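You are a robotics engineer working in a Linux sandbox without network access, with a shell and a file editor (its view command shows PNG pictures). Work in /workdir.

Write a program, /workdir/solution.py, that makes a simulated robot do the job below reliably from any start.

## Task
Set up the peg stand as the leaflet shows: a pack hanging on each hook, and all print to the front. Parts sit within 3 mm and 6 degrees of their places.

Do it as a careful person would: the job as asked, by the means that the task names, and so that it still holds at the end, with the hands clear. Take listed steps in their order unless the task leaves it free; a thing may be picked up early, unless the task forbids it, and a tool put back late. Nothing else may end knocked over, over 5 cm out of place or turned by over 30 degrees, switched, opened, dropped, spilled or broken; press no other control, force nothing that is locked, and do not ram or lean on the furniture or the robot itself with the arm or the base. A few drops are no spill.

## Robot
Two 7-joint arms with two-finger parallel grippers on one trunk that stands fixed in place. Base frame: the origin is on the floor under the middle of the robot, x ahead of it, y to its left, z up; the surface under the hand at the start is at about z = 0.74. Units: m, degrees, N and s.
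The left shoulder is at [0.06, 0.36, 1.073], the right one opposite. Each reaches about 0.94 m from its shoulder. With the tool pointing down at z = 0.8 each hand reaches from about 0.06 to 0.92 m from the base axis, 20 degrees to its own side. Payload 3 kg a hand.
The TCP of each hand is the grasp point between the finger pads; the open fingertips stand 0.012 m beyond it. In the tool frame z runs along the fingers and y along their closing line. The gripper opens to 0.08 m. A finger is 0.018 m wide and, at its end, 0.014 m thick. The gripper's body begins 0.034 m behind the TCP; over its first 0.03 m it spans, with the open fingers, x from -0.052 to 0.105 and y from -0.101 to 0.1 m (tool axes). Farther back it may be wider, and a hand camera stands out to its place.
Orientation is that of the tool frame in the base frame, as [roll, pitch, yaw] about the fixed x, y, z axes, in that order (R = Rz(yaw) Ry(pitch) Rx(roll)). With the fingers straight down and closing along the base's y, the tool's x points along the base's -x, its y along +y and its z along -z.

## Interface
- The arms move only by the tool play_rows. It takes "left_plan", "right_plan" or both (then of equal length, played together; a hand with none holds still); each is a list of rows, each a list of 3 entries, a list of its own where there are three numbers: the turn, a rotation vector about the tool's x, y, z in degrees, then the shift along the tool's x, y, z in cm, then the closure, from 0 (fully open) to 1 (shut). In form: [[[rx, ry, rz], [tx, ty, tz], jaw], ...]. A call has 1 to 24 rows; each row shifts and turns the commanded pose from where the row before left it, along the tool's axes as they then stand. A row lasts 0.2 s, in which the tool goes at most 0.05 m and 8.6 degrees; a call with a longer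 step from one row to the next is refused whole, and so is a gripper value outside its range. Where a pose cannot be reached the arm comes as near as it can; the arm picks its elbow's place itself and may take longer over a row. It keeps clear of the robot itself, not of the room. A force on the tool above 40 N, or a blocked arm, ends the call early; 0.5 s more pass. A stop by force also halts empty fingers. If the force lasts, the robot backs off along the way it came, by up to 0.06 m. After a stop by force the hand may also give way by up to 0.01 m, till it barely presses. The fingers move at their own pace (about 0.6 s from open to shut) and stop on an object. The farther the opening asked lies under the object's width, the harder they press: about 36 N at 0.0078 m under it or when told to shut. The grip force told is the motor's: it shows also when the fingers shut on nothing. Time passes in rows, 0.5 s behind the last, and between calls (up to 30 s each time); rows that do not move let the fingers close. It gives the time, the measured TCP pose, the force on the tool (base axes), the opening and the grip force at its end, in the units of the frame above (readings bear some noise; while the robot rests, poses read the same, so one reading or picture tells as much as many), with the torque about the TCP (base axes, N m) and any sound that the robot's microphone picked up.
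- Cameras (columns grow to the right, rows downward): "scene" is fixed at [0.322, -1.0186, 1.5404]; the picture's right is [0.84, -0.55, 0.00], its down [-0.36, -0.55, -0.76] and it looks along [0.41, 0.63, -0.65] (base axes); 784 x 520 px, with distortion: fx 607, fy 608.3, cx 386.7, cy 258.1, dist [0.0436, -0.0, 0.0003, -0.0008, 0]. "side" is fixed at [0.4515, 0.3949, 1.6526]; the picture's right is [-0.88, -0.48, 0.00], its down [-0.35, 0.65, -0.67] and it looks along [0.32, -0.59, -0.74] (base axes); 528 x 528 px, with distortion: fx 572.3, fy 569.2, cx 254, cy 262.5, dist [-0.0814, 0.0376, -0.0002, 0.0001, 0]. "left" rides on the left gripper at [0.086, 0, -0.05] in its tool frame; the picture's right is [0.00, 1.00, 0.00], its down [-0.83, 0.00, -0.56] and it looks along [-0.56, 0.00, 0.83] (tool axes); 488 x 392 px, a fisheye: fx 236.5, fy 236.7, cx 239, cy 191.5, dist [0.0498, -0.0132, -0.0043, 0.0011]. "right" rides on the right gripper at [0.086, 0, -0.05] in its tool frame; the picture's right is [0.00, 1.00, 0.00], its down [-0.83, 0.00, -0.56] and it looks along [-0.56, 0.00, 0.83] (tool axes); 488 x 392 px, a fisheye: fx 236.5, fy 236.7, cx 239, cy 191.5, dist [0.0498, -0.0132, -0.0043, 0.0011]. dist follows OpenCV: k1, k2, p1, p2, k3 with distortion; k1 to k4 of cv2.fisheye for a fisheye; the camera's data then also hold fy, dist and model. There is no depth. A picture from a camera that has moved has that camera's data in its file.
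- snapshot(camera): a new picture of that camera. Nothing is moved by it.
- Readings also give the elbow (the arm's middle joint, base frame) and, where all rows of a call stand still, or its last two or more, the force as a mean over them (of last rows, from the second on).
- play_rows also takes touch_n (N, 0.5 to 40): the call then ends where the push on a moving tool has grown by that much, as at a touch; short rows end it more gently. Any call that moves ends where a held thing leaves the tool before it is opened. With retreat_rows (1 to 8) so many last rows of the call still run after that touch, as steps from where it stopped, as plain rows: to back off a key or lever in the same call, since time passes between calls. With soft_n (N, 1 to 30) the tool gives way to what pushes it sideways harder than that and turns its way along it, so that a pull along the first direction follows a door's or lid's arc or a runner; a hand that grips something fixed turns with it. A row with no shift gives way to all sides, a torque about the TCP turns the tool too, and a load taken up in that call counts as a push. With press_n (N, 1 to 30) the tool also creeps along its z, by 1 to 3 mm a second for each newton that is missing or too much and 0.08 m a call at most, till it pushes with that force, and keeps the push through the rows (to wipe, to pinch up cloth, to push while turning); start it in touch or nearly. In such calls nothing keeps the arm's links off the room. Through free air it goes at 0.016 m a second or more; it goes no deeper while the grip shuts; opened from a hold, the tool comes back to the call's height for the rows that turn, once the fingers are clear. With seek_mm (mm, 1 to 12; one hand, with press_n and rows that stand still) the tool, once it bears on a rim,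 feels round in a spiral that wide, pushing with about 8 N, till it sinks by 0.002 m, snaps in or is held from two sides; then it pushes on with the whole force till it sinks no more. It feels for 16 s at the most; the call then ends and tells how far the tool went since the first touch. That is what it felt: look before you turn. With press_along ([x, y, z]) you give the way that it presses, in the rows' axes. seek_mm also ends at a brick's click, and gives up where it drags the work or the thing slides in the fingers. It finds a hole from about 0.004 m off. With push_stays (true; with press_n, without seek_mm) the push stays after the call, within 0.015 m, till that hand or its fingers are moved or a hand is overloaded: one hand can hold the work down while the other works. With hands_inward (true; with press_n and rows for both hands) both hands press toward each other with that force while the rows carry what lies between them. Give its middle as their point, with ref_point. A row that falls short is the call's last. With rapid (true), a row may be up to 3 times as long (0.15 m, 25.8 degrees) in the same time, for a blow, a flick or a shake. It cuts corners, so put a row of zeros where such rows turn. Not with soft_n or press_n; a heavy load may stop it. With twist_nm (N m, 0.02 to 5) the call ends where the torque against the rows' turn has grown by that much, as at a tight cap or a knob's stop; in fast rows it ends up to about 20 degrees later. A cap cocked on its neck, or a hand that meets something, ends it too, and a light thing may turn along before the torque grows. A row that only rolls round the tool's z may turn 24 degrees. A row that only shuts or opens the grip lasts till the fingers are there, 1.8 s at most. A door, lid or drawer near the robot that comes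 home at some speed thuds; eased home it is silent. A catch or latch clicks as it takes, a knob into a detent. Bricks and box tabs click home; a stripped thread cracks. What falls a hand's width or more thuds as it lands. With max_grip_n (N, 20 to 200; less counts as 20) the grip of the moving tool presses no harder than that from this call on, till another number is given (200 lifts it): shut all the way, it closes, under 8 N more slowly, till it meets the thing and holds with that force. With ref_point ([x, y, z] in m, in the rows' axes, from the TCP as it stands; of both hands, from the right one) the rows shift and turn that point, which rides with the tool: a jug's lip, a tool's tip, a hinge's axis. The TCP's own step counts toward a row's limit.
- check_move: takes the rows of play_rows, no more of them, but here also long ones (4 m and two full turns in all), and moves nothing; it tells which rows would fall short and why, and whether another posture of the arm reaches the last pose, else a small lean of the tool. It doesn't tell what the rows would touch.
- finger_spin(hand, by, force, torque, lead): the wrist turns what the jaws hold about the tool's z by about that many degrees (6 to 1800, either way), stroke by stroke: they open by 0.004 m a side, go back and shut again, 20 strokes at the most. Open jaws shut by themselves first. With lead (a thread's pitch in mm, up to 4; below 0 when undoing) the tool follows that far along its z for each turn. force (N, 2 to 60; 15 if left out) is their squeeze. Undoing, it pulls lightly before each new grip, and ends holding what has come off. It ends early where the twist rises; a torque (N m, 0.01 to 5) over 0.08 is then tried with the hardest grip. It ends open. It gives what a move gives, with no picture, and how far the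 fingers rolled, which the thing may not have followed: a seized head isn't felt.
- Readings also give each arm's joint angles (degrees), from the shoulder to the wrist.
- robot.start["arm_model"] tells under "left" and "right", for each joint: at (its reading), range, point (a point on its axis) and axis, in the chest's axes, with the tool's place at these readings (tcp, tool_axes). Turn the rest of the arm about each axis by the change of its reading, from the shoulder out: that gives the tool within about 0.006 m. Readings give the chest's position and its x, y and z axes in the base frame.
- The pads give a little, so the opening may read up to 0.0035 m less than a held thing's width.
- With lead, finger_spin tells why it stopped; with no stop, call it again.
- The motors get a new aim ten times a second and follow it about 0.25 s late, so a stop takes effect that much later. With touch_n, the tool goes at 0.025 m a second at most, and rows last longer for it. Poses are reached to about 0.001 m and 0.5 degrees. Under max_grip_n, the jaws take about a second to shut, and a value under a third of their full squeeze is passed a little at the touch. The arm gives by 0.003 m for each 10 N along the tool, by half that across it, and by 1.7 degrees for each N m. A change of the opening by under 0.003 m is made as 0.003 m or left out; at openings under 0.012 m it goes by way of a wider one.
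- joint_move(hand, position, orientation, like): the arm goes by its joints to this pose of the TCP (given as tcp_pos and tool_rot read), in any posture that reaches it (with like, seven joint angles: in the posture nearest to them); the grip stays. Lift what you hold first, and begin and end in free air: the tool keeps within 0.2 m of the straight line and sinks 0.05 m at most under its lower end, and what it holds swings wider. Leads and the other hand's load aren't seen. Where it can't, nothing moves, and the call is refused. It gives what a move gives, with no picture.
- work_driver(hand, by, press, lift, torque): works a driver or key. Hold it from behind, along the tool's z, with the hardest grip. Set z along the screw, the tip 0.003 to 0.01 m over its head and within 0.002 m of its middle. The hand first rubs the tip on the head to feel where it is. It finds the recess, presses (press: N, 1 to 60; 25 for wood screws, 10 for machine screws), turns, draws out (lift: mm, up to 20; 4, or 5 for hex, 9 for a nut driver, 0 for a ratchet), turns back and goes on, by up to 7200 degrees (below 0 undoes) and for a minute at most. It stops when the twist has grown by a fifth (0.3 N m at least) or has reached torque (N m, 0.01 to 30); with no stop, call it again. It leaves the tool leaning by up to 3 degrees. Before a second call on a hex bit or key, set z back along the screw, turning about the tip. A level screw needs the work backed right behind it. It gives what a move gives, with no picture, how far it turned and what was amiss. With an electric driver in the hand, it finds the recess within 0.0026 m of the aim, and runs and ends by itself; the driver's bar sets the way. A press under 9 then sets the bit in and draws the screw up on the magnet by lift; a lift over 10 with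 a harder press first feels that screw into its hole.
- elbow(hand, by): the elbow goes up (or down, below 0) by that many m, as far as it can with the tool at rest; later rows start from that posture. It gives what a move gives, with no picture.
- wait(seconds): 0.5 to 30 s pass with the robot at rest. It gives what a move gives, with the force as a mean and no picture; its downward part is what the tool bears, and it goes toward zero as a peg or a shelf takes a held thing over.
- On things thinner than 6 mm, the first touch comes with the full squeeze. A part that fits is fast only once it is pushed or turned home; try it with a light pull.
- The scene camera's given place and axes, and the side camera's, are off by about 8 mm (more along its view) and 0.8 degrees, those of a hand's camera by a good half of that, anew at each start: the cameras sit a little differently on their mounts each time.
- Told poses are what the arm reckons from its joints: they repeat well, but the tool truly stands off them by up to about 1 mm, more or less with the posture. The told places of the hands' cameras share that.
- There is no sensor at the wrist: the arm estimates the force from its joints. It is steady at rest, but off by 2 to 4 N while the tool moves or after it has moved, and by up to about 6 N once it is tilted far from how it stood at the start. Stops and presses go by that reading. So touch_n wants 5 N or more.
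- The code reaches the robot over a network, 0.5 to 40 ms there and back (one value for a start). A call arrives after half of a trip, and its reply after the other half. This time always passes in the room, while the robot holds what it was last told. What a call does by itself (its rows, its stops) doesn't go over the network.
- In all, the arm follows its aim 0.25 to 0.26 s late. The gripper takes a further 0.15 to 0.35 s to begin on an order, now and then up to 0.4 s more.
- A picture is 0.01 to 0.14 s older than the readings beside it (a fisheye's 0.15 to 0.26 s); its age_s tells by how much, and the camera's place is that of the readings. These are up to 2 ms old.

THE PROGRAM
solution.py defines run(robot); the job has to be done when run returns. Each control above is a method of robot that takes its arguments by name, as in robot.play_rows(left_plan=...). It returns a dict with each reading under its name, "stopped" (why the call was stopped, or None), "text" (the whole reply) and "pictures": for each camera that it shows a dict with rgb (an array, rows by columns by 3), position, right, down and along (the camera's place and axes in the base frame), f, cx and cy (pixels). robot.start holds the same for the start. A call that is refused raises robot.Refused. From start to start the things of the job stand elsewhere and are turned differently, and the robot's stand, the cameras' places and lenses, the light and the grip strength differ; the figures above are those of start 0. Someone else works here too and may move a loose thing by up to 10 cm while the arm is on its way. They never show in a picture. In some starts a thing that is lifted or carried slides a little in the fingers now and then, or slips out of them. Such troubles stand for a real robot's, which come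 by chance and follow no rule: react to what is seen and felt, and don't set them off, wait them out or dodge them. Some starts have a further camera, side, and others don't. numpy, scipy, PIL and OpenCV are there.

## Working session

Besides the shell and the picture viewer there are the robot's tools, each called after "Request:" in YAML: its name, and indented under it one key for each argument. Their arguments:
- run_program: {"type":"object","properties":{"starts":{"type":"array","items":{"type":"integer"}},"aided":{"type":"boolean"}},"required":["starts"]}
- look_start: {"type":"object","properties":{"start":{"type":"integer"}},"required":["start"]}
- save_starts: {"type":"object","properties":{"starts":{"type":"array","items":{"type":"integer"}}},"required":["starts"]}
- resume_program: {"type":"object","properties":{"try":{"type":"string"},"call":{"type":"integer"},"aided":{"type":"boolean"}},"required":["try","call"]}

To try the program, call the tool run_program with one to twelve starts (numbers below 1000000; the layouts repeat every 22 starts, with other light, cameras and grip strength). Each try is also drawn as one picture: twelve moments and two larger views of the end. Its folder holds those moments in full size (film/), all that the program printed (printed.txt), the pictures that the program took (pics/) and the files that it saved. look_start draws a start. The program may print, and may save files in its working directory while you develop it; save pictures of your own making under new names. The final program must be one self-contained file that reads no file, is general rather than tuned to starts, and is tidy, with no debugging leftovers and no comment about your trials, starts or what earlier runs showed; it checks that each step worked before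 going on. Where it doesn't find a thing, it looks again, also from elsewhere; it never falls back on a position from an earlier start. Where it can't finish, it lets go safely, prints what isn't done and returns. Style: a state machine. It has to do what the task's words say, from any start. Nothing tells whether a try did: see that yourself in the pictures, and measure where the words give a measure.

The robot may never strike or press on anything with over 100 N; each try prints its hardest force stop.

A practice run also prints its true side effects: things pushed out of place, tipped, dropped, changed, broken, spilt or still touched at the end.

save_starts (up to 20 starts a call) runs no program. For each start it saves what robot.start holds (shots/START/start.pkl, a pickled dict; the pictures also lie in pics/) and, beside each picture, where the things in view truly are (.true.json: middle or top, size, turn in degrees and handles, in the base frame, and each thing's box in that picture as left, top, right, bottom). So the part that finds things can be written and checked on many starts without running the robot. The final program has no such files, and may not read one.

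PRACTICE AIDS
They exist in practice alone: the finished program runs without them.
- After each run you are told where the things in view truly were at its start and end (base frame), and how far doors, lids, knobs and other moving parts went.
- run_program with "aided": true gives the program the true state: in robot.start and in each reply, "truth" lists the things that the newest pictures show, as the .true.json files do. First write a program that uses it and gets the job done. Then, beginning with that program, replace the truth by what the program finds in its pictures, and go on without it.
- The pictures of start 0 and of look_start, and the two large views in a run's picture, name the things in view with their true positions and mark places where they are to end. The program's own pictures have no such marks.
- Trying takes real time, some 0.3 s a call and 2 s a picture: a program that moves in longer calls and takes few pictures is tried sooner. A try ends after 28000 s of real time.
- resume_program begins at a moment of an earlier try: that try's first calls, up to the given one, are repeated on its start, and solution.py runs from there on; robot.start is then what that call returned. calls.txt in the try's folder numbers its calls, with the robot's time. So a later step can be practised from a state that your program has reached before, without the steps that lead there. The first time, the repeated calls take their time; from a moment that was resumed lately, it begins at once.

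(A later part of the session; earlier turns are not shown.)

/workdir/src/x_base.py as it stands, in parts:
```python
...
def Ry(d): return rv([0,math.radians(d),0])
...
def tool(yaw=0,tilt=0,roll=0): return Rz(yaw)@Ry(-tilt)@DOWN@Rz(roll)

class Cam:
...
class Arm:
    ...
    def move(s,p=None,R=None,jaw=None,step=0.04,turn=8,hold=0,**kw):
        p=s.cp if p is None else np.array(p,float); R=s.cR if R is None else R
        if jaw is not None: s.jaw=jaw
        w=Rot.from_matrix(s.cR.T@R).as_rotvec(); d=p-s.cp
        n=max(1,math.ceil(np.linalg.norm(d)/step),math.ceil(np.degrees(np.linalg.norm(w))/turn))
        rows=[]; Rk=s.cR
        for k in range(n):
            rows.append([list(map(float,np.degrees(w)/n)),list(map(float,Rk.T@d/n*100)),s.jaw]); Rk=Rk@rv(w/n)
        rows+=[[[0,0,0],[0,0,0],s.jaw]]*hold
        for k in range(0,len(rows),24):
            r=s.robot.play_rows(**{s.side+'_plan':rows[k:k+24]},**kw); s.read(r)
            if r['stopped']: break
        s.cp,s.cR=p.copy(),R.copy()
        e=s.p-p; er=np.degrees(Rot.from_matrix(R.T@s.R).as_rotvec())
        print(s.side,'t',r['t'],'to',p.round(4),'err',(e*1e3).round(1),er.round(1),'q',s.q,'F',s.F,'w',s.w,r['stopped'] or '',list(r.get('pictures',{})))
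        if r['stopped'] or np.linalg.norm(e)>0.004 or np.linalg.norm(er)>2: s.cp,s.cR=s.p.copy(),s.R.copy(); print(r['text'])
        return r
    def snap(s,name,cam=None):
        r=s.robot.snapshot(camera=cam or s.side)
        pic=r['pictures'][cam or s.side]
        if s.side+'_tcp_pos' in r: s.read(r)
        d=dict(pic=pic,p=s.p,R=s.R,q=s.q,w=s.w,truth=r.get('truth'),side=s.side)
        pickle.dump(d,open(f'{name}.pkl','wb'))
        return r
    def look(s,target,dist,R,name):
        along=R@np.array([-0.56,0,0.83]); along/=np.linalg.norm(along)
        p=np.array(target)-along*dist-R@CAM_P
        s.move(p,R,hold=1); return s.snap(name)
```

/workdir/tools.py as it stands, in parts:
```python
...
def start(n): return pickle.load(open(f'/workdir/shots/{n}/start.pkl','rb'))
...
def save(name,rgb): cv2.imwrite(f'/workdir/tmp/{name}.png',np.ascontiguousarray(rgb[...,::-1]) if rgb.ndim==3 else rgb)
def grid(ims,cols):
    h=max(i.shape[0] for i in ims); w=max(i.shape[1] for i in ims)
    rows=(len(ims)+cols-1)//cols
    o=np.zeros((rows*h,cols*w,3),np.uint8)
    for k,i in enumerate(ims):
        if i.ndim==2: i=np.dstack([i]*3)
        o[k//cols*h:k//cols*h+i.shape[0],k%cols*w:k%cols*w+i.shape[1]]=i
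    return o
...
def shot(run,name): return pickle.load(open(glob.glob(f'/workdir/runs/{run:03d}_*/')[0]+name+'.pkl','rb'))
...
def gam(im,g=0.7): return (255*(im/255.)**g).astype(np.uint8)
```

View /workdir/tmp/a.png

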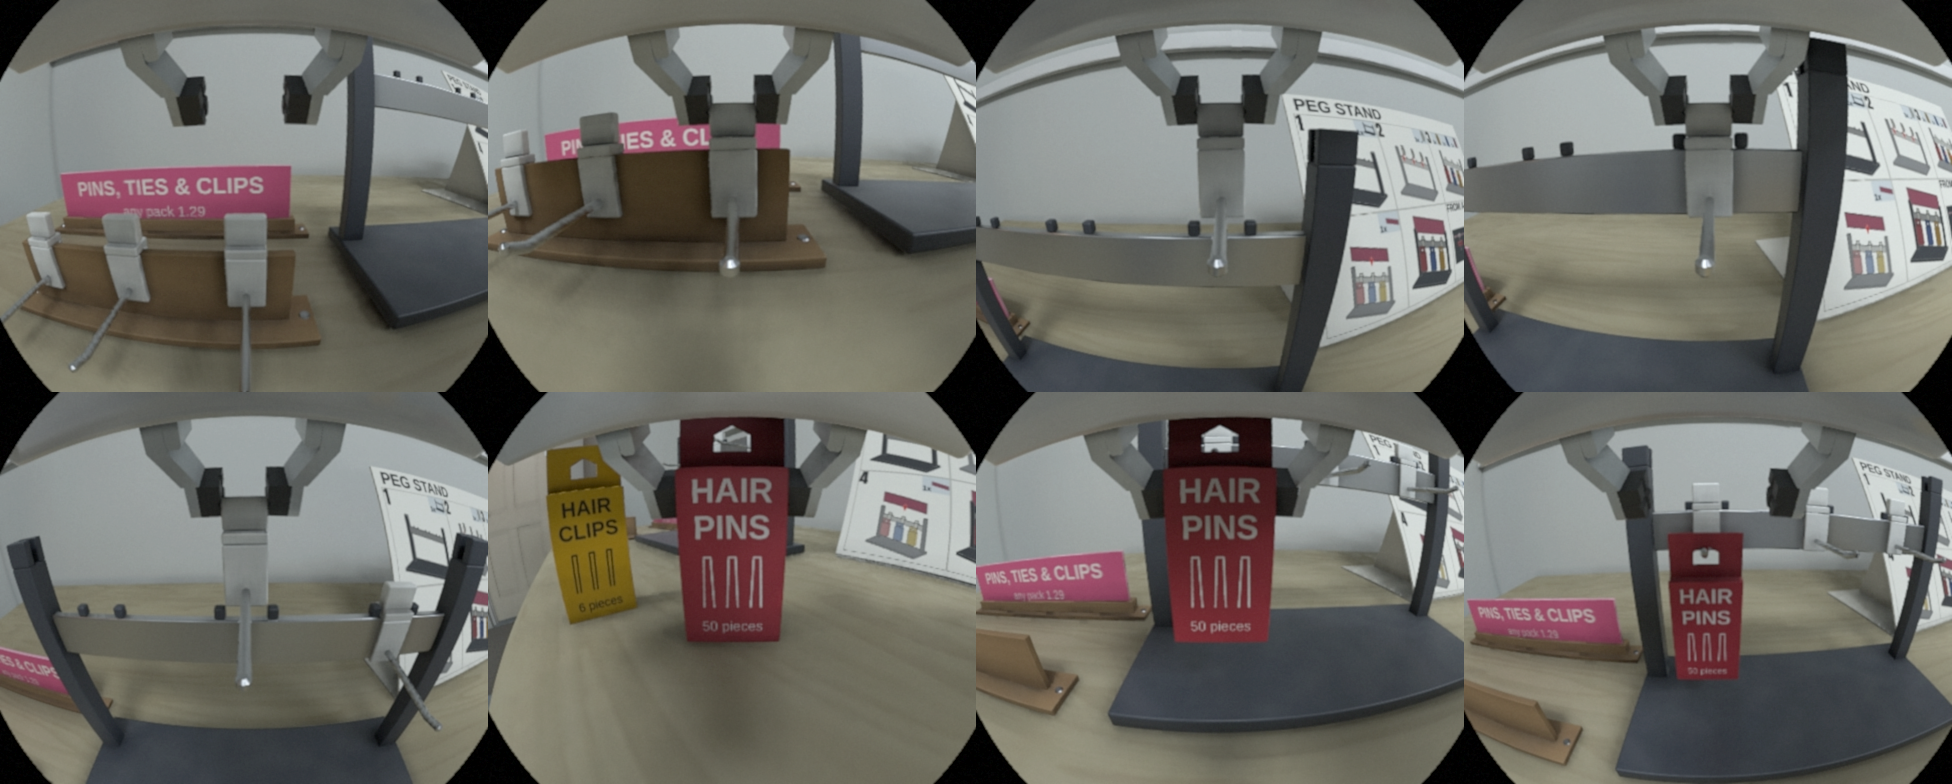

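```bash
cd /workdir
python3 - <<'E'
from tools import *
for n in ['pre0','at0','held0','lift0','over0','in0','out0','pout','pout0','pout1']:
    s=shot(5,n); c=Cam(s['pic']); print(n,((c.p-s['p'])@s['R']*1e3).round(1),np.degrees((s['R'].T@c.R)[:,2]).round(2),np.degrees((s['R'].T@c.R)[:,0]).round(2))
E
cat > src/x_t2.py <<'E'
def show(r,*names):
    for t in r.get('truth') or []:
        if any(n in t['name'] for n in names): print('    ',t['name'],t['centre'],t['yaw'],t['tilt'],t['foot_top_z'])
def run(robot):
    L,A=Arm(robot,'left'),Arm(robot,'right')
    T={t['name']:t for t in robot.start['truth']}
    X,Y=T['peg stand frame']['centre'][0]+0.04,T['peg stand frame']['centre'][1]
    H=np.array(T['header board']['centre']); top=H+[0,0,0.035]
    A.move([0.55,-0.25,1.05]); L.move([0.65,0.25,1.0],jaw=0.6)
    L.look([0.55,-0.25,1.09],0.25,tool(-90,50),'hand0')
    L.move([0.65,0.25,1.0],tool(-45,10))
    th=12.5 if H[0]>0.87 else 0
    R0=tool(-90,25); R=Ry(-th)@R0
    g=top+[0,0.128,-0.006]
    L.move(g-R[:,2]*0.06,R); L.snap('hpre')
    L.move(g,step=0.015); L.snap('hat')
    r=L.move(jaw=1,hold=4); print('grip',r['left_finger_force']); show(L.snap('hheld'),'header')
    for k in range(5):
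        L.move(L.cp+[0,0,0.005],step=0.005); show(L.snap(f'hl{k}'),'header')
    L.move(L.cp+[-0.01,0,0.10],step=0.02); show(L.snap('hup'),'header')
    M=np.array([0.62,0.0,1.03])
    L.move([0.75,0.22,1.03],R0,step=0.03); L.move(M+[0,0.128,-0.006],step=0.03); show(L.snap('hmid'),'header')
    RR=tool(-90,-20)
    A.move([0.6,-0.22,1.10],tool(-45,0),jaw=0.6); A.move(M+[0,-0.12,0.06],RR); A.snap('rpre0')
    g=M+[0,-0.005,-0.002]
    A.move(g-RR[:,2]*0.04); A.snap('rpre'); L.snap('lpre'); A.move(g,step=0.015)
    r=A.move(jaw=1,hold=4); print('grip',r['right_finger_force']); show(A.snap('rheld'),'header')
    L.move(jaw=0.6,hold=3); L.move(L.cp-R0[:,2]*0.05); L.move([0.6,0.3,1.08]); show(A.snap('ralone'),'header')
    off=A.p-M
    goal=np.array([X,Y,0.74+0.2004+0.07])+off
    A.move(goal+[-0.1,0,0.035],step=0.03); A.move(goal+[0,0,0.022],step=0.02); show(A.snap('rover'),'header','frame')
    L.look([X,Y+0.05,0.96],0.33,tool(-60,35),'lover0')
    L.look([X,Y+0.1,0.96],0.25,tool(-75,30),'lover1')
    A.move(A.cp+[0,0,-0.026],step=0.004,touch_n=6); print('depth',((A.p-goal)*1e3).round(1)); show(L.snap('lin'),'header','frame'); A.snap('rin')
E
cat src/x_base.py src/x_t2.py > solution.py
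```

```text
pre0 [ 85.9   0.2 -51.3] [-32.33   0.07  47.3 ] [ 4.00e-02  5.73e+01 -5.00e-02]
at0 [ 86.1   0.3 -51.4] [-32.29   0.06  47.33] [ 5.00e-02  5.73e+01 -4.00e-02]
held0 [ 86.1   0.2 -51.3] [-32.35   0.07  47.29] [ 7.00e-02  5.73e+01 -4.00e-02]
lift0 [ 85.7  -0.  -51.3] [-32.32   0.12  47.31] [ 4.00e-02  5.73e+01 -1.20e-01]
over0 [ 85.8   0.3 -51.9] [-32.26   0.06  47.35] [ 3.00e-02  5.73e+01 -5.00e-02]
in0 [ 86.    0.3 -51.4] [-32.31   0.06  47.32] [ 2.00e-02  5.73e+01 -6.00e-02]
out0 [ 85.8   0.1 -51.5] [-32.32   0.05  47.31] [ 2.00e-02  5.73e+01 -5.00e-02]
pout [ 85.8   0.4 -51.4] [-3.229e+01  2.000e-02  4.733e+01] [ 1.00e-02  5.73e+01 -2.00e-02]
pout0 [ 85.6   0.4 -51.5] [-3.229e+01  4.000e-02  4.733e+01] [ 4.00e-02  5.73e+01 -3.00e-02]
pout1 [ 85.6   0.4 -51.5] [-3.229e+01  4.000e-02  4.733e+01] [ 4.00e-02  5.73e+01 -3.00e-02]
```

Request:
run_program:
  starts: [10,17]
  aided: true

```text
start 10: the program ran to its end; ended at 45 s after 49 calls; force stops 0; side effects: ps header is still touched; picture: runs/006_start10/film.png
truly, at the start (base frame, m): display hook middle [0.68, 0.115, 0.785], turned -90.0 degrees; pack of hair pins middle [0.632, -0.496, 0.793], turned -39.0 degrees; display hook middle [0.68, 0.05, 0.785], turned -90.0 degrees; pack of hair ties middle [0.564, -0.216, 0.793], turned 95.0 degrees; display hook middle [0.68, -0.015, 0.785], turned -90.0 degrees; pack of hair clips middle [0.579, -0.423, 0.793], turned -3.0 degrees; header board middle [0.845, 0.08, 0.781], turned -90.0 degrees; peg stand frame middle [0.76, -0.25, 0.848], turned -90.0 degrees
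truly, at the end (base frame, m): display hook middle [0.68, 0.115, 0.785], turned -90.0 degrees; pack of hair pins middle [0.632, -0.496, 0.793], turned -39.0 degrees; display hook middle [0.68, 0.05, 0.785], turned -90.0 degrees; pack of hair ties middle [0.564, -0.216, 0.793], turned 95.0 degrees; display hook middle [0.68, -0.015, 0.785], turned -90.0 degrees; pack of hair clips middle [0.579, -0.423, 0.793], turned -3.0 degrees; header board middle [0.8, -0.25, 0.975], turned -90.0 degrees; peg stand frame middle [0.76, -0.25, 0.848], turned -90.0 degrees
25.5, 49.1, -88.4] F [-0.5  1.6  0.1] w 0.0041  []
     header board [0.618, -0.001, 0.995] -90.0 0 [0.959, 1.031]
right t 25.1 to [ 0.6  -0.22  1.1 ] err [-0.3  0.5  0. ] [0.  0.  0.2] q [6.9, 0.5, 7.7, 113.6, -0.1, 65.9, 59.9] F [-0.6 -2.3 -0.1] w 0.0319  []
right t 27.0 to [ 0.62 -0.12  1.09] err [-0.2 -0.6  0.3] [0.1 0.  0. ] q [9.4, 6.7, 9.3, 109.9, 21.0, 58.8, 98.5] F [-2.2 -1.8  1.6] w 0.0319  []
right t 28.1 to [ 0.62   -0.0187  1.0656] err [-0.3  0.4 -0.5] [ 0.2 -0.2  0.1] q [15.9, 14.7, 12.8, 103.6, 17.7, 53.9, 108.6] F [-1.1 -2.1 -0.9] w 0.0319  []
right t 29.3 to [ 0.62  -0.005  1.028] err [ 0.  -0.2 -0.5] [ 0.2 -0.1  0. ] q [17.0, 18.0, 13.1, 104.9, 17.8, 49.2, 108.4] F [-0.8 -1.1 -1.1] w 0.0319  []
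right t 31.2 to [ 0.62  -0.005  1.028] err [-0.3 -0.1 -0.1] [ 0.1 -0.2  0. ] q [17.0, 17.9, 13.0, 104.9, 17.7, 49.3, 108.5] F [-1.4 -2.3 -1.2] w 0.0035  []
grip 26.9
     header board [0.62, -0.001, 0.995] -90.0 0 [0.96, 1.031]
left t 33.0 to [0.62  0.128 1.024] err [-0.4 -0.2  0.4] [ 0.2 -0.  -0.1] q [-7.6, 10.6, 26.1, 116.5, 25.7, 49.1, -88.4] F [-2.1  1.4  1.6] w 0.0319  []
left t 33.9 to [0.62   0.1491 1.0693] err [-1.2 -0.3  0.3] [ 0.1 -0.  -0.1] q [-9.4, 6.2, 25.0, 114.6, 26.2, 55.8, -88.8] F [-2.3  0.8  1. ] w 0.0319  []
left t 35.2 to [0.6  0.3  1.08] err [-0.8  0.6  0.4] [ 0.  -0.1  0. ] q [-17.8, -0.8, 16.5, 119.7, 28.3, 64.7, -104.3] F [-3.2  1.6  0.5] w 0.0319  []
     header board [0.62, 0.0, 0.995] -90.0 0 [0.959, 1.031]
right t 37.5 to [ 0.6997 -0.2551  1.0433] err [0.4 0.6 0.1] [0.2 0.  0. ] q [0.5, 18.1, 4.4, 99.8, 21.1, 62.2, 84.8] F [-1.5 -0.6 -2.2] w 0.0035  []
right t 39.2 to [ 0.7997 -0.2551  1.0303] err [0.7 0.4 0.8] [0.1 0.  0. ] q [0.9, 39.2, 3.7, 68.8, 18.5, 71.8, 88.0] F [-1.1 -0.8  1.1] w 0.0035  []
     header board [0.801, -0.25, 0.998] -90.0 0 [0.963, 1.034]
     peg stand frame [0.76, -0.25, 0.848] -90.0 0 [0.74, 0.956]
left t 41.9 to [ 0.6955 -0.019   1.0866] err [-1.  -0.1  0.3] [ 0.1 -0.1  0.1] q [8.4, 21.8, 23.3, 99.5, 18.4, 31.2, -45.5] F [-3.  -1.   0.7] w 0.0319  []
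left t 43.0 to [ 0.7676 -0.029   1.0693] err [-0.4  0.2 -0.5] [0.  0.  0.1] q [10.0, 41.3, 22.5, 68.6, 10.1, 52.9, -55.1] F [-3.3  1.6  1.8] w 0.0319  []
right t 45.0 to [ 0.7997 -0.2551  1.0043] err [0.8 0.2 3.3] [ 0.1 -0.3  0. ] q [1.1, 39.9, 3.6, 70.9, 18.6, 69.0, 87.2] F [-2.7  0.5  4.3] w 0.0035  []
depth [ 0.8  0.2 -0.7]
     header board [0.8, -0.25, 0.975] -90.0 0 [0.94, 1.01]
     peg stand frame [0.76, -0.25, 0.848] -90.0 0 [0.74, 0.956]

start 17: the program ran to its end; ended at 46 s after 49 calls; force stops 3, the hardest at 52 N; side effects: none; picture: runs/006_start17/film.png
truly, at the start (base frame, m): display hook middle [0.73, 0.165, 0.785], turned -90.0 degrees; pack of hair pins middle [0.632, -0.421, 0.793], turned -75.0 degrees; display hook middle [0.73, 0.1, 0.785], turned -90.0 degrees; pack of hair ties middle [0.684, -0.517, 0.793], turned 31.0 degrees; display hook middle [0.73, 0.035, 0.785], turned -90.0 degrees; pack of hair clips middle [0.709, -0.43, 0.793], turned -101.0 degrees; header board middle [0.895, 0.13, 0.781], turned -90.0 degrees; peg stand frame middle [0.81, -0.2, 0.848], turned -90.0 degrees
truly, at the end (base frame, m): display hook middle [0.73, 0.165, 0.785], turned -90.0 degrees; pack of hair pins middle [0.632, -0.421, 0.793], turned -75.0 degrees; display hook middle [0.73, 0.1, 0.785], turned -90.0 degrees; pack of hair ties middle [0.684, -0.517, 0.793], turned 31.0 degrees; display hook middle [0.73, 0.035, 0.785], turned -90.0 degrees; pack of hair clips middle [0.709, -0.43, 0.793], turned -101.0 degrees; header board middle [0.895, 0.13, 0.781], turned -90.0 degrees; peg stand frame middle [0.81, -0.2, 0.848], turned -90.0 degrees; leaflet middle [1.108, -0.436, 0.873], turned -104.0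 degrees
 104.7, 18.8, 49.5, 108.0] F [-1.5  0.7  0.4] w 0.0  []
grip 29.3
     header board [0.89, 0.116, 0.823] -89.0 19 [0.747, 0.9]
left t 32.9 to [0.8839 0.2334 0.8957] err [ 0.6  0.8 -0.4] [ 0.2 -0.2 -0.3] q [-4.7, 66.6, 19.8, 45.7, 7.0, 59.6, -93.2] F [-1.4  0.1 -0.7] w 0.0315  []
left t 33.8 to [0.8839 0.2545 0.941 ] err [ 0.1  1.3 -3.4] [-0.4 -0.5 -0.1] q [-7.0, 62.0, 20.4, 48.2, 7.5, 61.7, -94.0] F [-1.4  0.4 -0.7] w 0.0315  []
left t 36.1 to [0.6  0.3  1.08] err [-1.4  2.5 -6.1] [-0.7 -0.3  0.2] q [-29.4, -5.5, 28.7, 127.1, 34.9, 53.7, -113.2] F [-0.3 -0.9 -1.2] w 0.0315  []
t: 36.1
left_tcp_pos: [0.5986, 0.3025, 1.0739]
left_tool_rot: [169.1, 24.2, 85.2]
left_contact_force: [-0.3, -0.9, -1.2]
left_torque: [0.03, -0.09, 0.02]
left_gripper_width: 0.0315
left_finger_force: 0.1
left_joint angles: [-29.4, -5.5, 28.7, 127.1, 34.9, 53.7, -113.2]
left_elbow: [0.1158, 0.346, 1.3942]
right_tcp_pos: [0.6198, -0.0039, 1.0283]
right_tool_rot: [-179.9, -19.8, 90.0]
right_contact_force: [-2.6, 0.8, 0.0]
right_torque: [-0.1, -0.37, -0.03]
right_gripper_width: 0.0
right_finger_force: 30.0
right_joint angles: [20.0, 17.9, 9.9, 104.6, 18.8, 49.5, 108.0]
right_elbow: [0.219, -0.287, 1.349]
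left joints allow a turn about the tool's z of: [90.0, -230.0]
chest position: [0.0, -0.0, 1.0731]
chest axes: [[1.0, 0.0001, 0.0], [-0.0001, 1.0, 0.0001], [0.0, -0.0001, 1.0]]
stops so far: 3, the hardest at 52 N
     header board [0.895, 0.13, 0.781] -90.0 0 [0.746, 0.816]
right t 38.2 to [ 0.7497 -0.2039  1.0439] err [-0.4  1.   0.7] [ 0.2 -0.1  0. ] q [5.6, 28.3, 3.4, 84.6, 20.0, 65.7, 90.4] F [-1.9 -0.2  0.3] w 0.0  []
right t 40.4 to [ 0.8497 -0.2039  1.0309] err [-2.9 -0.1  0.9] [-0.1  0.1  0.2] q [5.2, 65.4, 4.2, 23.1, 16.1, 89.1, 97.2] F [-1.3  0.9 -1.4] w 0.0  []
     header board [0.895, 0.13, 0.781] -90.0 0 [0.746, 0.816]
     peg stand frame [0.81, -0.2, 0.848] -90.0 0 [0.74, 0.956]
left t 42.8 to [0.7455 0.031  1.0866] err [-0.9 -1.3  0.4] [0.3 0.1 0.1] q [-1.2, 27.6, 29.1, 92.2, 13.6, 35.9, -47.5] F [-1.   0.3 -0.1] w 0.0315  []
left t 44.2 to [0.8176 0.021  1.0693] err [-0.5 -0.3 -0.6] [ 0.3 -0.1 -0.2] q [5.6, 51.2, 26.9, 52.6, 4.3, 61.7, -56.4] F [-0.2 -1.1 -1. ] w 0.0315  []
right t 46.1 to [ 0.8497 -0.2039  1.0049] err [-2.6  0.5  1.2] [-0.1  0.2  0.2] q [5.4, 58.1, 2.9, 40.0, 17.8, 80.0, 94.2] F [-2.1 -0.7  0.6] w 0.0  []
depth [-2.6  0.5 -2.8]
     header board [0.895, 0.13, 0.781] -90.0 0 [0.746, 0.816]
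     peg stand frame [0.81, -0.2, 0.848] -90.0 0 [0.74, 0.956]
```

```bash
cd /workdir; grep -vE '^(left_|right_|chest|t:|right joints|left joints)' runs/006_start17/printed.txt | sed -E 's/ \[\]$//; s/^right t //' | cut -c1-230 | sed -n 5,38p; python3 -c "
from tools import *
a=[gam(shot(6,n)['pic']['rgb'][::-1,::-1],.8) for n in ['hand0','hpre','hheld','rpre','lpre','rover','lover0','lover1']]
save('a',grid(a,4))
"
```

```text
left t 10.5 to [0.8832 0.2834 0.8631] err [ 0.1 -0.4 -0.2] [ 0.3 -0.1  0.3] q [-9.8, 65.1, 20.6, 54.4, 8.9, 51.5, -100.6] F [-0.6 -0.1  0.7] w 0.0315 
left t 12.0 to [0.895 0.258 0.81 ] err [-0.4 -0.9  0.3] [ 0.  -0.1  0.2] q [-5.0, 77.1, 19.9, 39.5, 7.7, 53.3, -99.3] F [ 0.2  0.2 -1.6] w 0.0315 
left t 13.9 to [0.895 0.258 0.81 ] err [-3.8 -1.2  0.2] [ 1.4 -0.1 -0.6] q [-4.9, 77.3, 19.7, 38.7, 7.6, 55.3, -98.4] F [-7.2  0.3  0.7] w 0.0053 
grip 37.7
     header board [0.893, 0.13, 0.781] -90.0 4 [0.746, 0.816]
left t 14.9 to [0.895 0.258 0.815] err [-3.9 -1.2 -4.7] [ 1.5 -0.1 -0.6] q [-4.9, 77.1, 19.7, 38.9, 7.6, 55.2, -98.3] F [-2.6  0.3 -8.4] w 0.0053 
     header board [0.893, 0.13, 0.781] -90.0 4 [0.746, 0.816]
left t 15.8 to [0.8911 0.2568 0.8153] err [ 0.  -1.4  2.3] [0.  0.8 0.3] q [-4.8, 75.8, 19.3, 40.1, 7.2, 55.1, -97.8] F [-8.9 -2.4 -2.6] w 0.0053 
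     header board [0.893, 0.129, 0.785] -90.0 4 [0.746, 0.824]
left t 16.7 to [0.8911 0.2568 0.8203] err [ 0.1 -2.   1.8] [0.1 0.6 0.3] q [-4.8, 75.2, 19.4, 40.7, 7.3, 55.2, -97.8] F [-8.7 -2.7 -4.1] w 0.0053 
     header board [0.893, 0.129, 0.787] -90.0 5 [0.746, 0.829]
left t 17.6 to [0.8911 0.2568 0.8253] err [-0.2 -3.   1.2] [0.1 0.6 0.3] q [-4.9, 74.5, 19.4, 41.3, 7.3, 55.3, -97.6] F [-8.3 -3.6 -4.6] w 0.0053 
     header board [0.893, 0.128, 0.79] -90.0 5 [0.746, 0.833]
left t 18.5 to [0.8911 0.2568 0.8303] err [-0.2 -3.8  1. ] [0.1 0.6 0.4] q [-5.0, 73.9, 19.5, 41.8, 7.3, 55.4, -97.5] F [-8.1 -5.5 -5.3] w 0.0053 
     header board [0.893, 0.128, 0.792] -90.0 6 [0.746, 0.838]
left t 20.0 to [0.8811 0.2568 0.9303] err [  3.7 -17.2 -45.5] [ 1.  -1.1  0. ] q [-6.0, 66.8, 20.9, 47.6, 8.2, 57.4, -95.8] F [ 7.6  0.8 -1. ] w 0.0049 stopped in row 5 (left hand): the force on the tool passed its limit at 47 N (
stops so far: 1, the hardest at 47 N
stopped in row 5 (left hand): the force on the tool passed its limit at 47 N (the readings are from after the stop); the commanded pose is now the measured one
     header board [0.89, 0.119, 0.818] -89.0 16 [0.747, 0.89]
left t 21.3 to [0.75 0.22 1.03] err [ 134.5   16.4 -139.3] [-8.2  0.1  4.5] q [-5.1, 66.6, 20.1, 46.5, 7.3, 58.8, -94.4] F [ 8.5 -2.  -0.9] w 0.0049 stopped in row 2 (left hand): the force on the tool passed its limit at 50 N (the
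stops so far: 2, the hardest at 50 N
stopped in row 2 (left hand): the force on the tool passed its limit at 50 N (the readings are from after the stop); the commanded pose is now the measured one
left t 22.6 to [0.62  0.128 1.024] err [ 263.9  105.4 -128.3] [ 0.   0.7 -0.3] q [-4.7, 65.9, 19.7, 47.0, 6.9, 58.9, -93.4] F [ 9.7 -2.1 -2.2] w 0.0049 stopped in row 2 (left hand): the force on the tool passed its limit at 52 N (
stops so far: 3, the hardest at 52 N
stopped in row 2 (left hand): the force on the tool passed its limit at 52 N (the readings are from after the stop); the commanded pose is now the measured one
     header board [0.89, 0.116, 0.824] -89.0 19 [0.746, 0.901]
24.3 to [ 0.6  -0.22  1.1 ] err [0.5 1.  0.5] [ 0.  -0.2  0.3] q [10.6, 0.6, 4.1, 113.4, -0.2, 66.0, 60.1] F [-1.6 -0.4  1.2] w 0.0319 
26.2 to [ 0.62 -0.12  1.09] err [0.7 0.7 0.6] [ 0.1 -0.2  0.3] q [12.9, 6.7, 5.9, 109.6, 21.2, 59.0, 98.7] F [-1.1 -1.   0.1] w 0.0319 
27.3 to [ 0.62   -0.0187  1.0656] err [0.8 0.6 0.8] [ 0.1 -0.3  0.1] q [19.0, 14.7, 9.4, 103.2, 18.5, 54.3, 108.3] F [-2.5 -0.5 -0.8] w 0.0319 
28.4 to [ 0.62  -0.005  1.028] err [0.7 1.4 0.8] [ 0.1 -0.2  0. ] q [20.0, 17.9, 9.9, 104.5, 18.8, 49.6, 108.0] F [-1.5  0.8  0.8] w 0.0319 
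30.3 to [ 0.62  -0.005  1.028] err [-0.3  1.1  0.5] [ 0.1 -0.2  0.1] q [20.0, 17.8, 9.9, 104.7, 18.8, 49.5, 108.0] F [-1.5  0.7  0.4] w 0.0 
grip 29.3
     header board [0.89, 0.116, 0.823] -89.0 19 [0.747, 0.9]
left t 32.9 to [0.8839 0.2334 0.8957] err [ 0.6  0.8 -0.4] [ 0.2 -0.2 -0.3] q [-4.7, 66.6, 19.8, 45.7, 7.0, 59.6, -93.2] F [-1.4  0.1 -0.7] w 0.0315 
```

View /workdir/runs/006_start17/film.png

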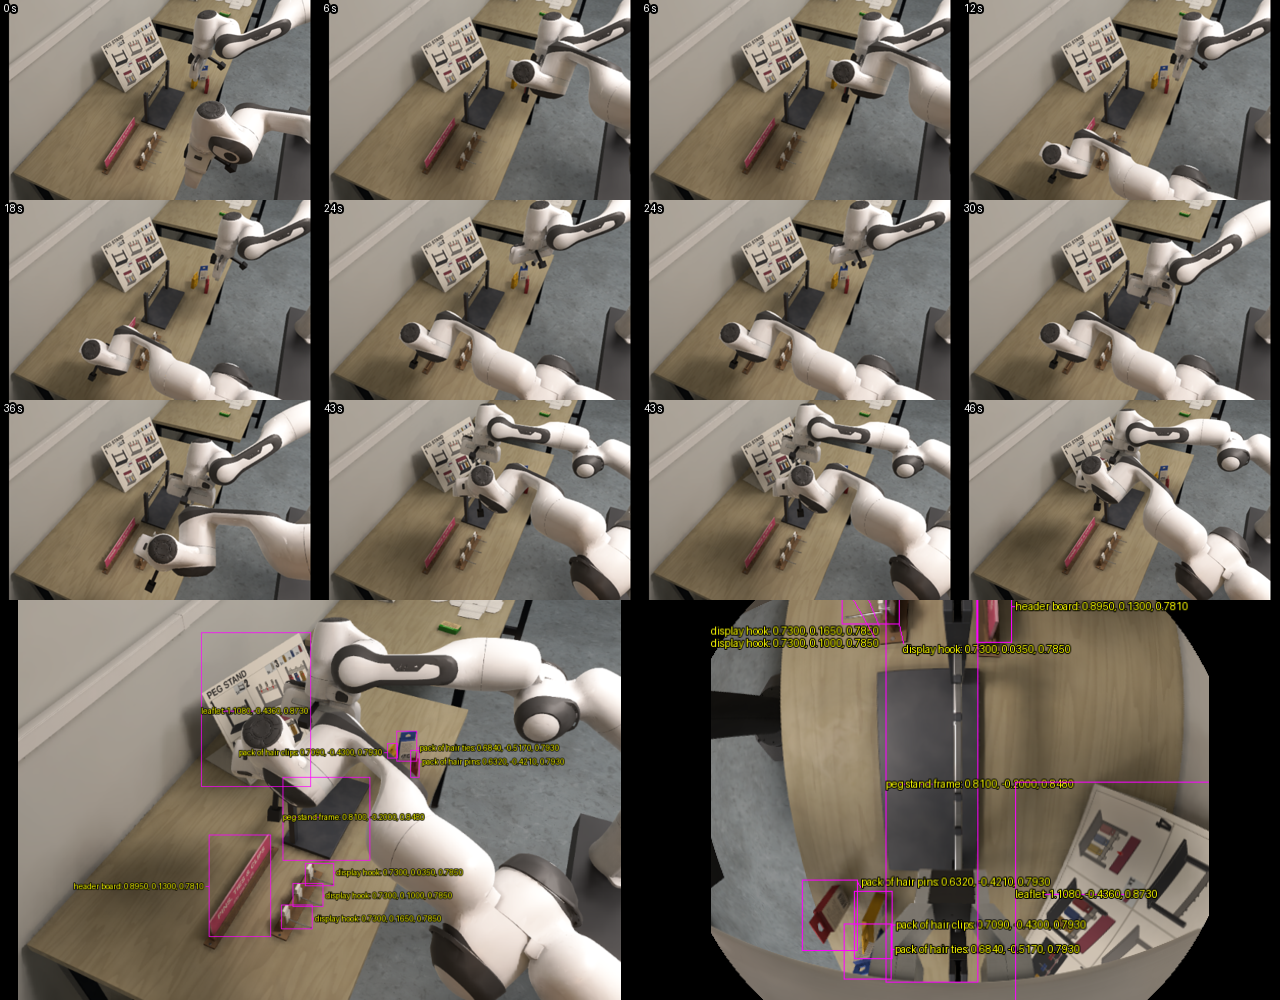

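```bash
cd /workdir
sed -i "s#^def shot(run,name):.*#def shot(run,name,st='*'): return pickle.load(open(sorted(glob.glob(f'/workdir/runs/{run:03d}_start{st}/'))[0]+name+'.pkl','rb'))#" tools.py
python3 -c "
from tools import *
a=[gam(shot(6,n)['pic']['rgb'][::-1,::-1],.8) for n in ['hand0','hpre','hheld','rpre','lpre','rover','lover0','lover1']]
save('a',grid(a,4))
"
```

```text
(no output)
```

View /workdir/tmp/a.png

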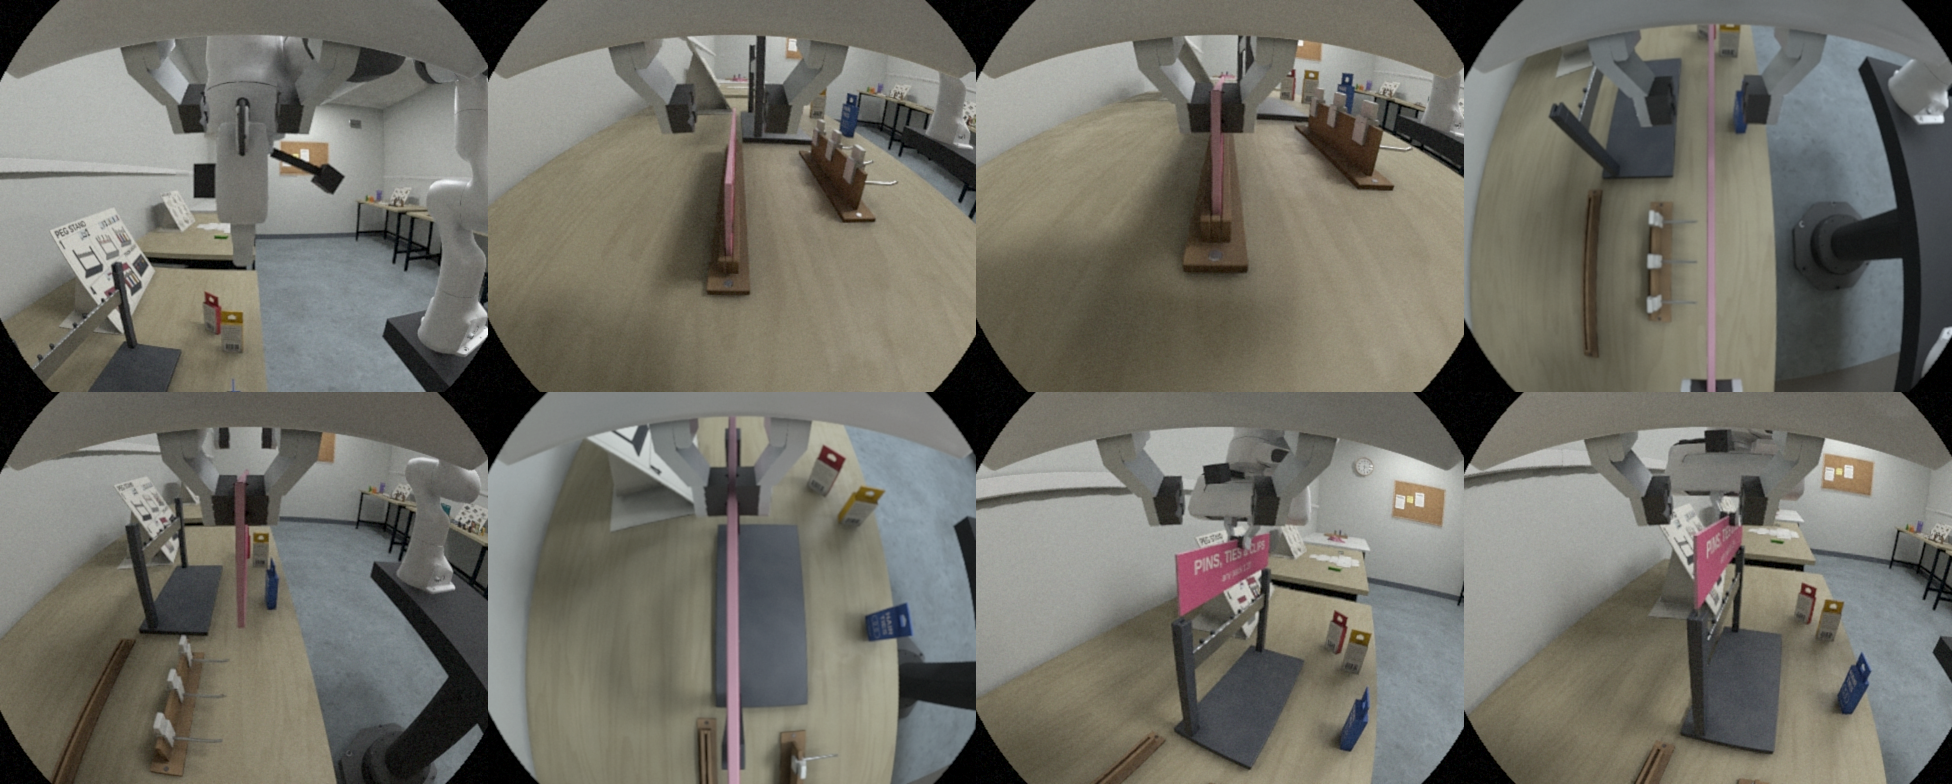

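```bash
cd /workdir; sed -i "s/^        print(s.side,'t',r\['t'\].*/        if r['stopped'] and 'as much as was asked' not in r['stopped']: print('STOP',r['t'],s.side,s.p,s.w,r['stopped'][:200], [l for l in r['text'].split(chr(10)) if 'sound' in l or 'thud' in l])/; s/; print(r\['text'\])$//" src/x_base.py
cat > src/x_t3.py <<'E'
def get(r,name,near):
    c=[t for t in r.get('truth') or [] if name in t['name']]
    return min(c,key=lambda t:np.linalg.norm(np.array(t['centre'])-near)) if c else None
def rel(A,tag,name):
    r=A.snap('s_'+tag); t=get(r,name,A.p)
    print(tag,'t',r.get('t'),'w',A.w,(None if t is None else (((np.array(t['centre'])-A.p)*1e3).round(0),t['centre'],t['yaw'],t['tilt']))); return t
def run(robot):
    L,A=Arm(robot,'left'),Arm(robot,'right')
    r=robot.start; H=np.array(get(r,'header',0)['centre']); X,Y=H[0]-0.045,H[1]-0.33
    L.move([0.5,0.4,1.05])
    packs={n:get(r,n,0) for n in ('pins','ties','clips')}
    for k,sy in enumerate((-0.085,0,0.085)):
        hy=Y+0.235+0.065*k; tilt=40
        R=tool(0,tilt); c,s=math.cos(math.radians(tilt)),math.sin(math.radians(tilt))
        g=np.array([-(0.012*s-0.009*c),0,0.009+0.012*c+0.009*s])
        seat=np.array([X-0.09,hy,0.79])
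        A.move([0.66,A.cp[1],1.04],R,jaw=0.55); A.move([0.66,hy,0.95])
        A.move(seat+g+[0,0,0.05]); A.move(seat+g,step=0.015)
        A.move(jaw=1,hold=4); off=A.p-seat; rel(A,f'hook{k}held','hook')
        A.move(A.cp+[0,0,0.05],step=0.015)
        if A.w<0.015: rel(A,f'hook{k}lost','hook'); A.move(jaw=.55); continue
        A.move([0.66,hy,1.04]); 
        if A.w<0.015: rel(A,f'hook{k}lost','hook'); A.move(jaw=.55); continue
        A.move([0.74,Y+sy,1.04])
        goal=np.array([X,Y+sy,0.74+0.1642])+off
        A.move(goal+[0,0,0.042]); rel(A,f'hook{k}over','hook')
        A.move(A.cp+[0,0,-0.046],step=0.005,touch_n=7); print('depth',((A.p-goal)*1e3).round(1))
        A.move(jaw=0.6,hold=3); A.move(A.cp+[0,0,0.05],step=0.02)
    for n,t in packs.items():
        for it in range(2):
            P=np.array(t['centre']); yaw=t['yaw']+90
            az=math.degrees(math.atan2(P[1]+.36,P[0]-.06)); yaw=(yaw-az+70)%180-70+az
            if math.hypot(P[0]-.06,P[1]+.36)>0.8: break
            A.move([A.cp[0],A.cp[1],1.02],jaw=0.1); A.move([P[0],P[1],1.0],tool(yaw,0)); A.move([P[0],P[1],0.88])
            t=rel(A,f'{n}pre',n)
            if t is None or np.linalg.norm(np.array(t['centre'])-P)>0.003: print('MOVED',P)
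            else: break
            if t is None: break
        else: continue
        if t is None or math.hypot(P[0]-.06,P[1]+.36)>0.8: continue
        A.move([P[0],P[1],0.818],step=0.015); A.move(jaw=1,hold=6,max_grip_n=20); rel(A,f'{n}held',n)
        A.move([P[0],P[1],0.95]); 
        if A.w>0.03: A.move([0.55,-0.45,0.97]); 
        if A.w>0.03: A.move([P[0],P[1],0.85])
        rel(A,f'{n}back',n)
        if A.w>0.03: A.move([P[0],P[1],0.815],step=0.005,touch_n=6)
        A.move(jaw=0.1,hold=3); A.move(A.cp+[0,0,0.06])
    A.move([A.cp[0],A.cp[1],1.04]); A.move([0.55,-0.4,1.05],tool())
    if H[0]<0.87:
        R=tool(-90,25); g=H+[0,0.128,0.029]
        L.move([0.65,0.25,1.0],tool(-45,10),jaw=.6); L.move(g-R[:,2]*0.06,R); L.move(g,step=0.015); L.move(jaw=1,hold=4); rel(L,'headheld','header')
        L.move(L.cp+[0,0,0.04],step=0.01); L.move([0.75,0.22,1.03],step=0.03); L.move([0.62,0.128,1.03],step=0.03); L.move(g+[0,0,0.05],step=0.03); rel(L,'headback','header')
E
cat src/x_base.py src/x_t3.py > solution.py
```

```text
(no output)
```

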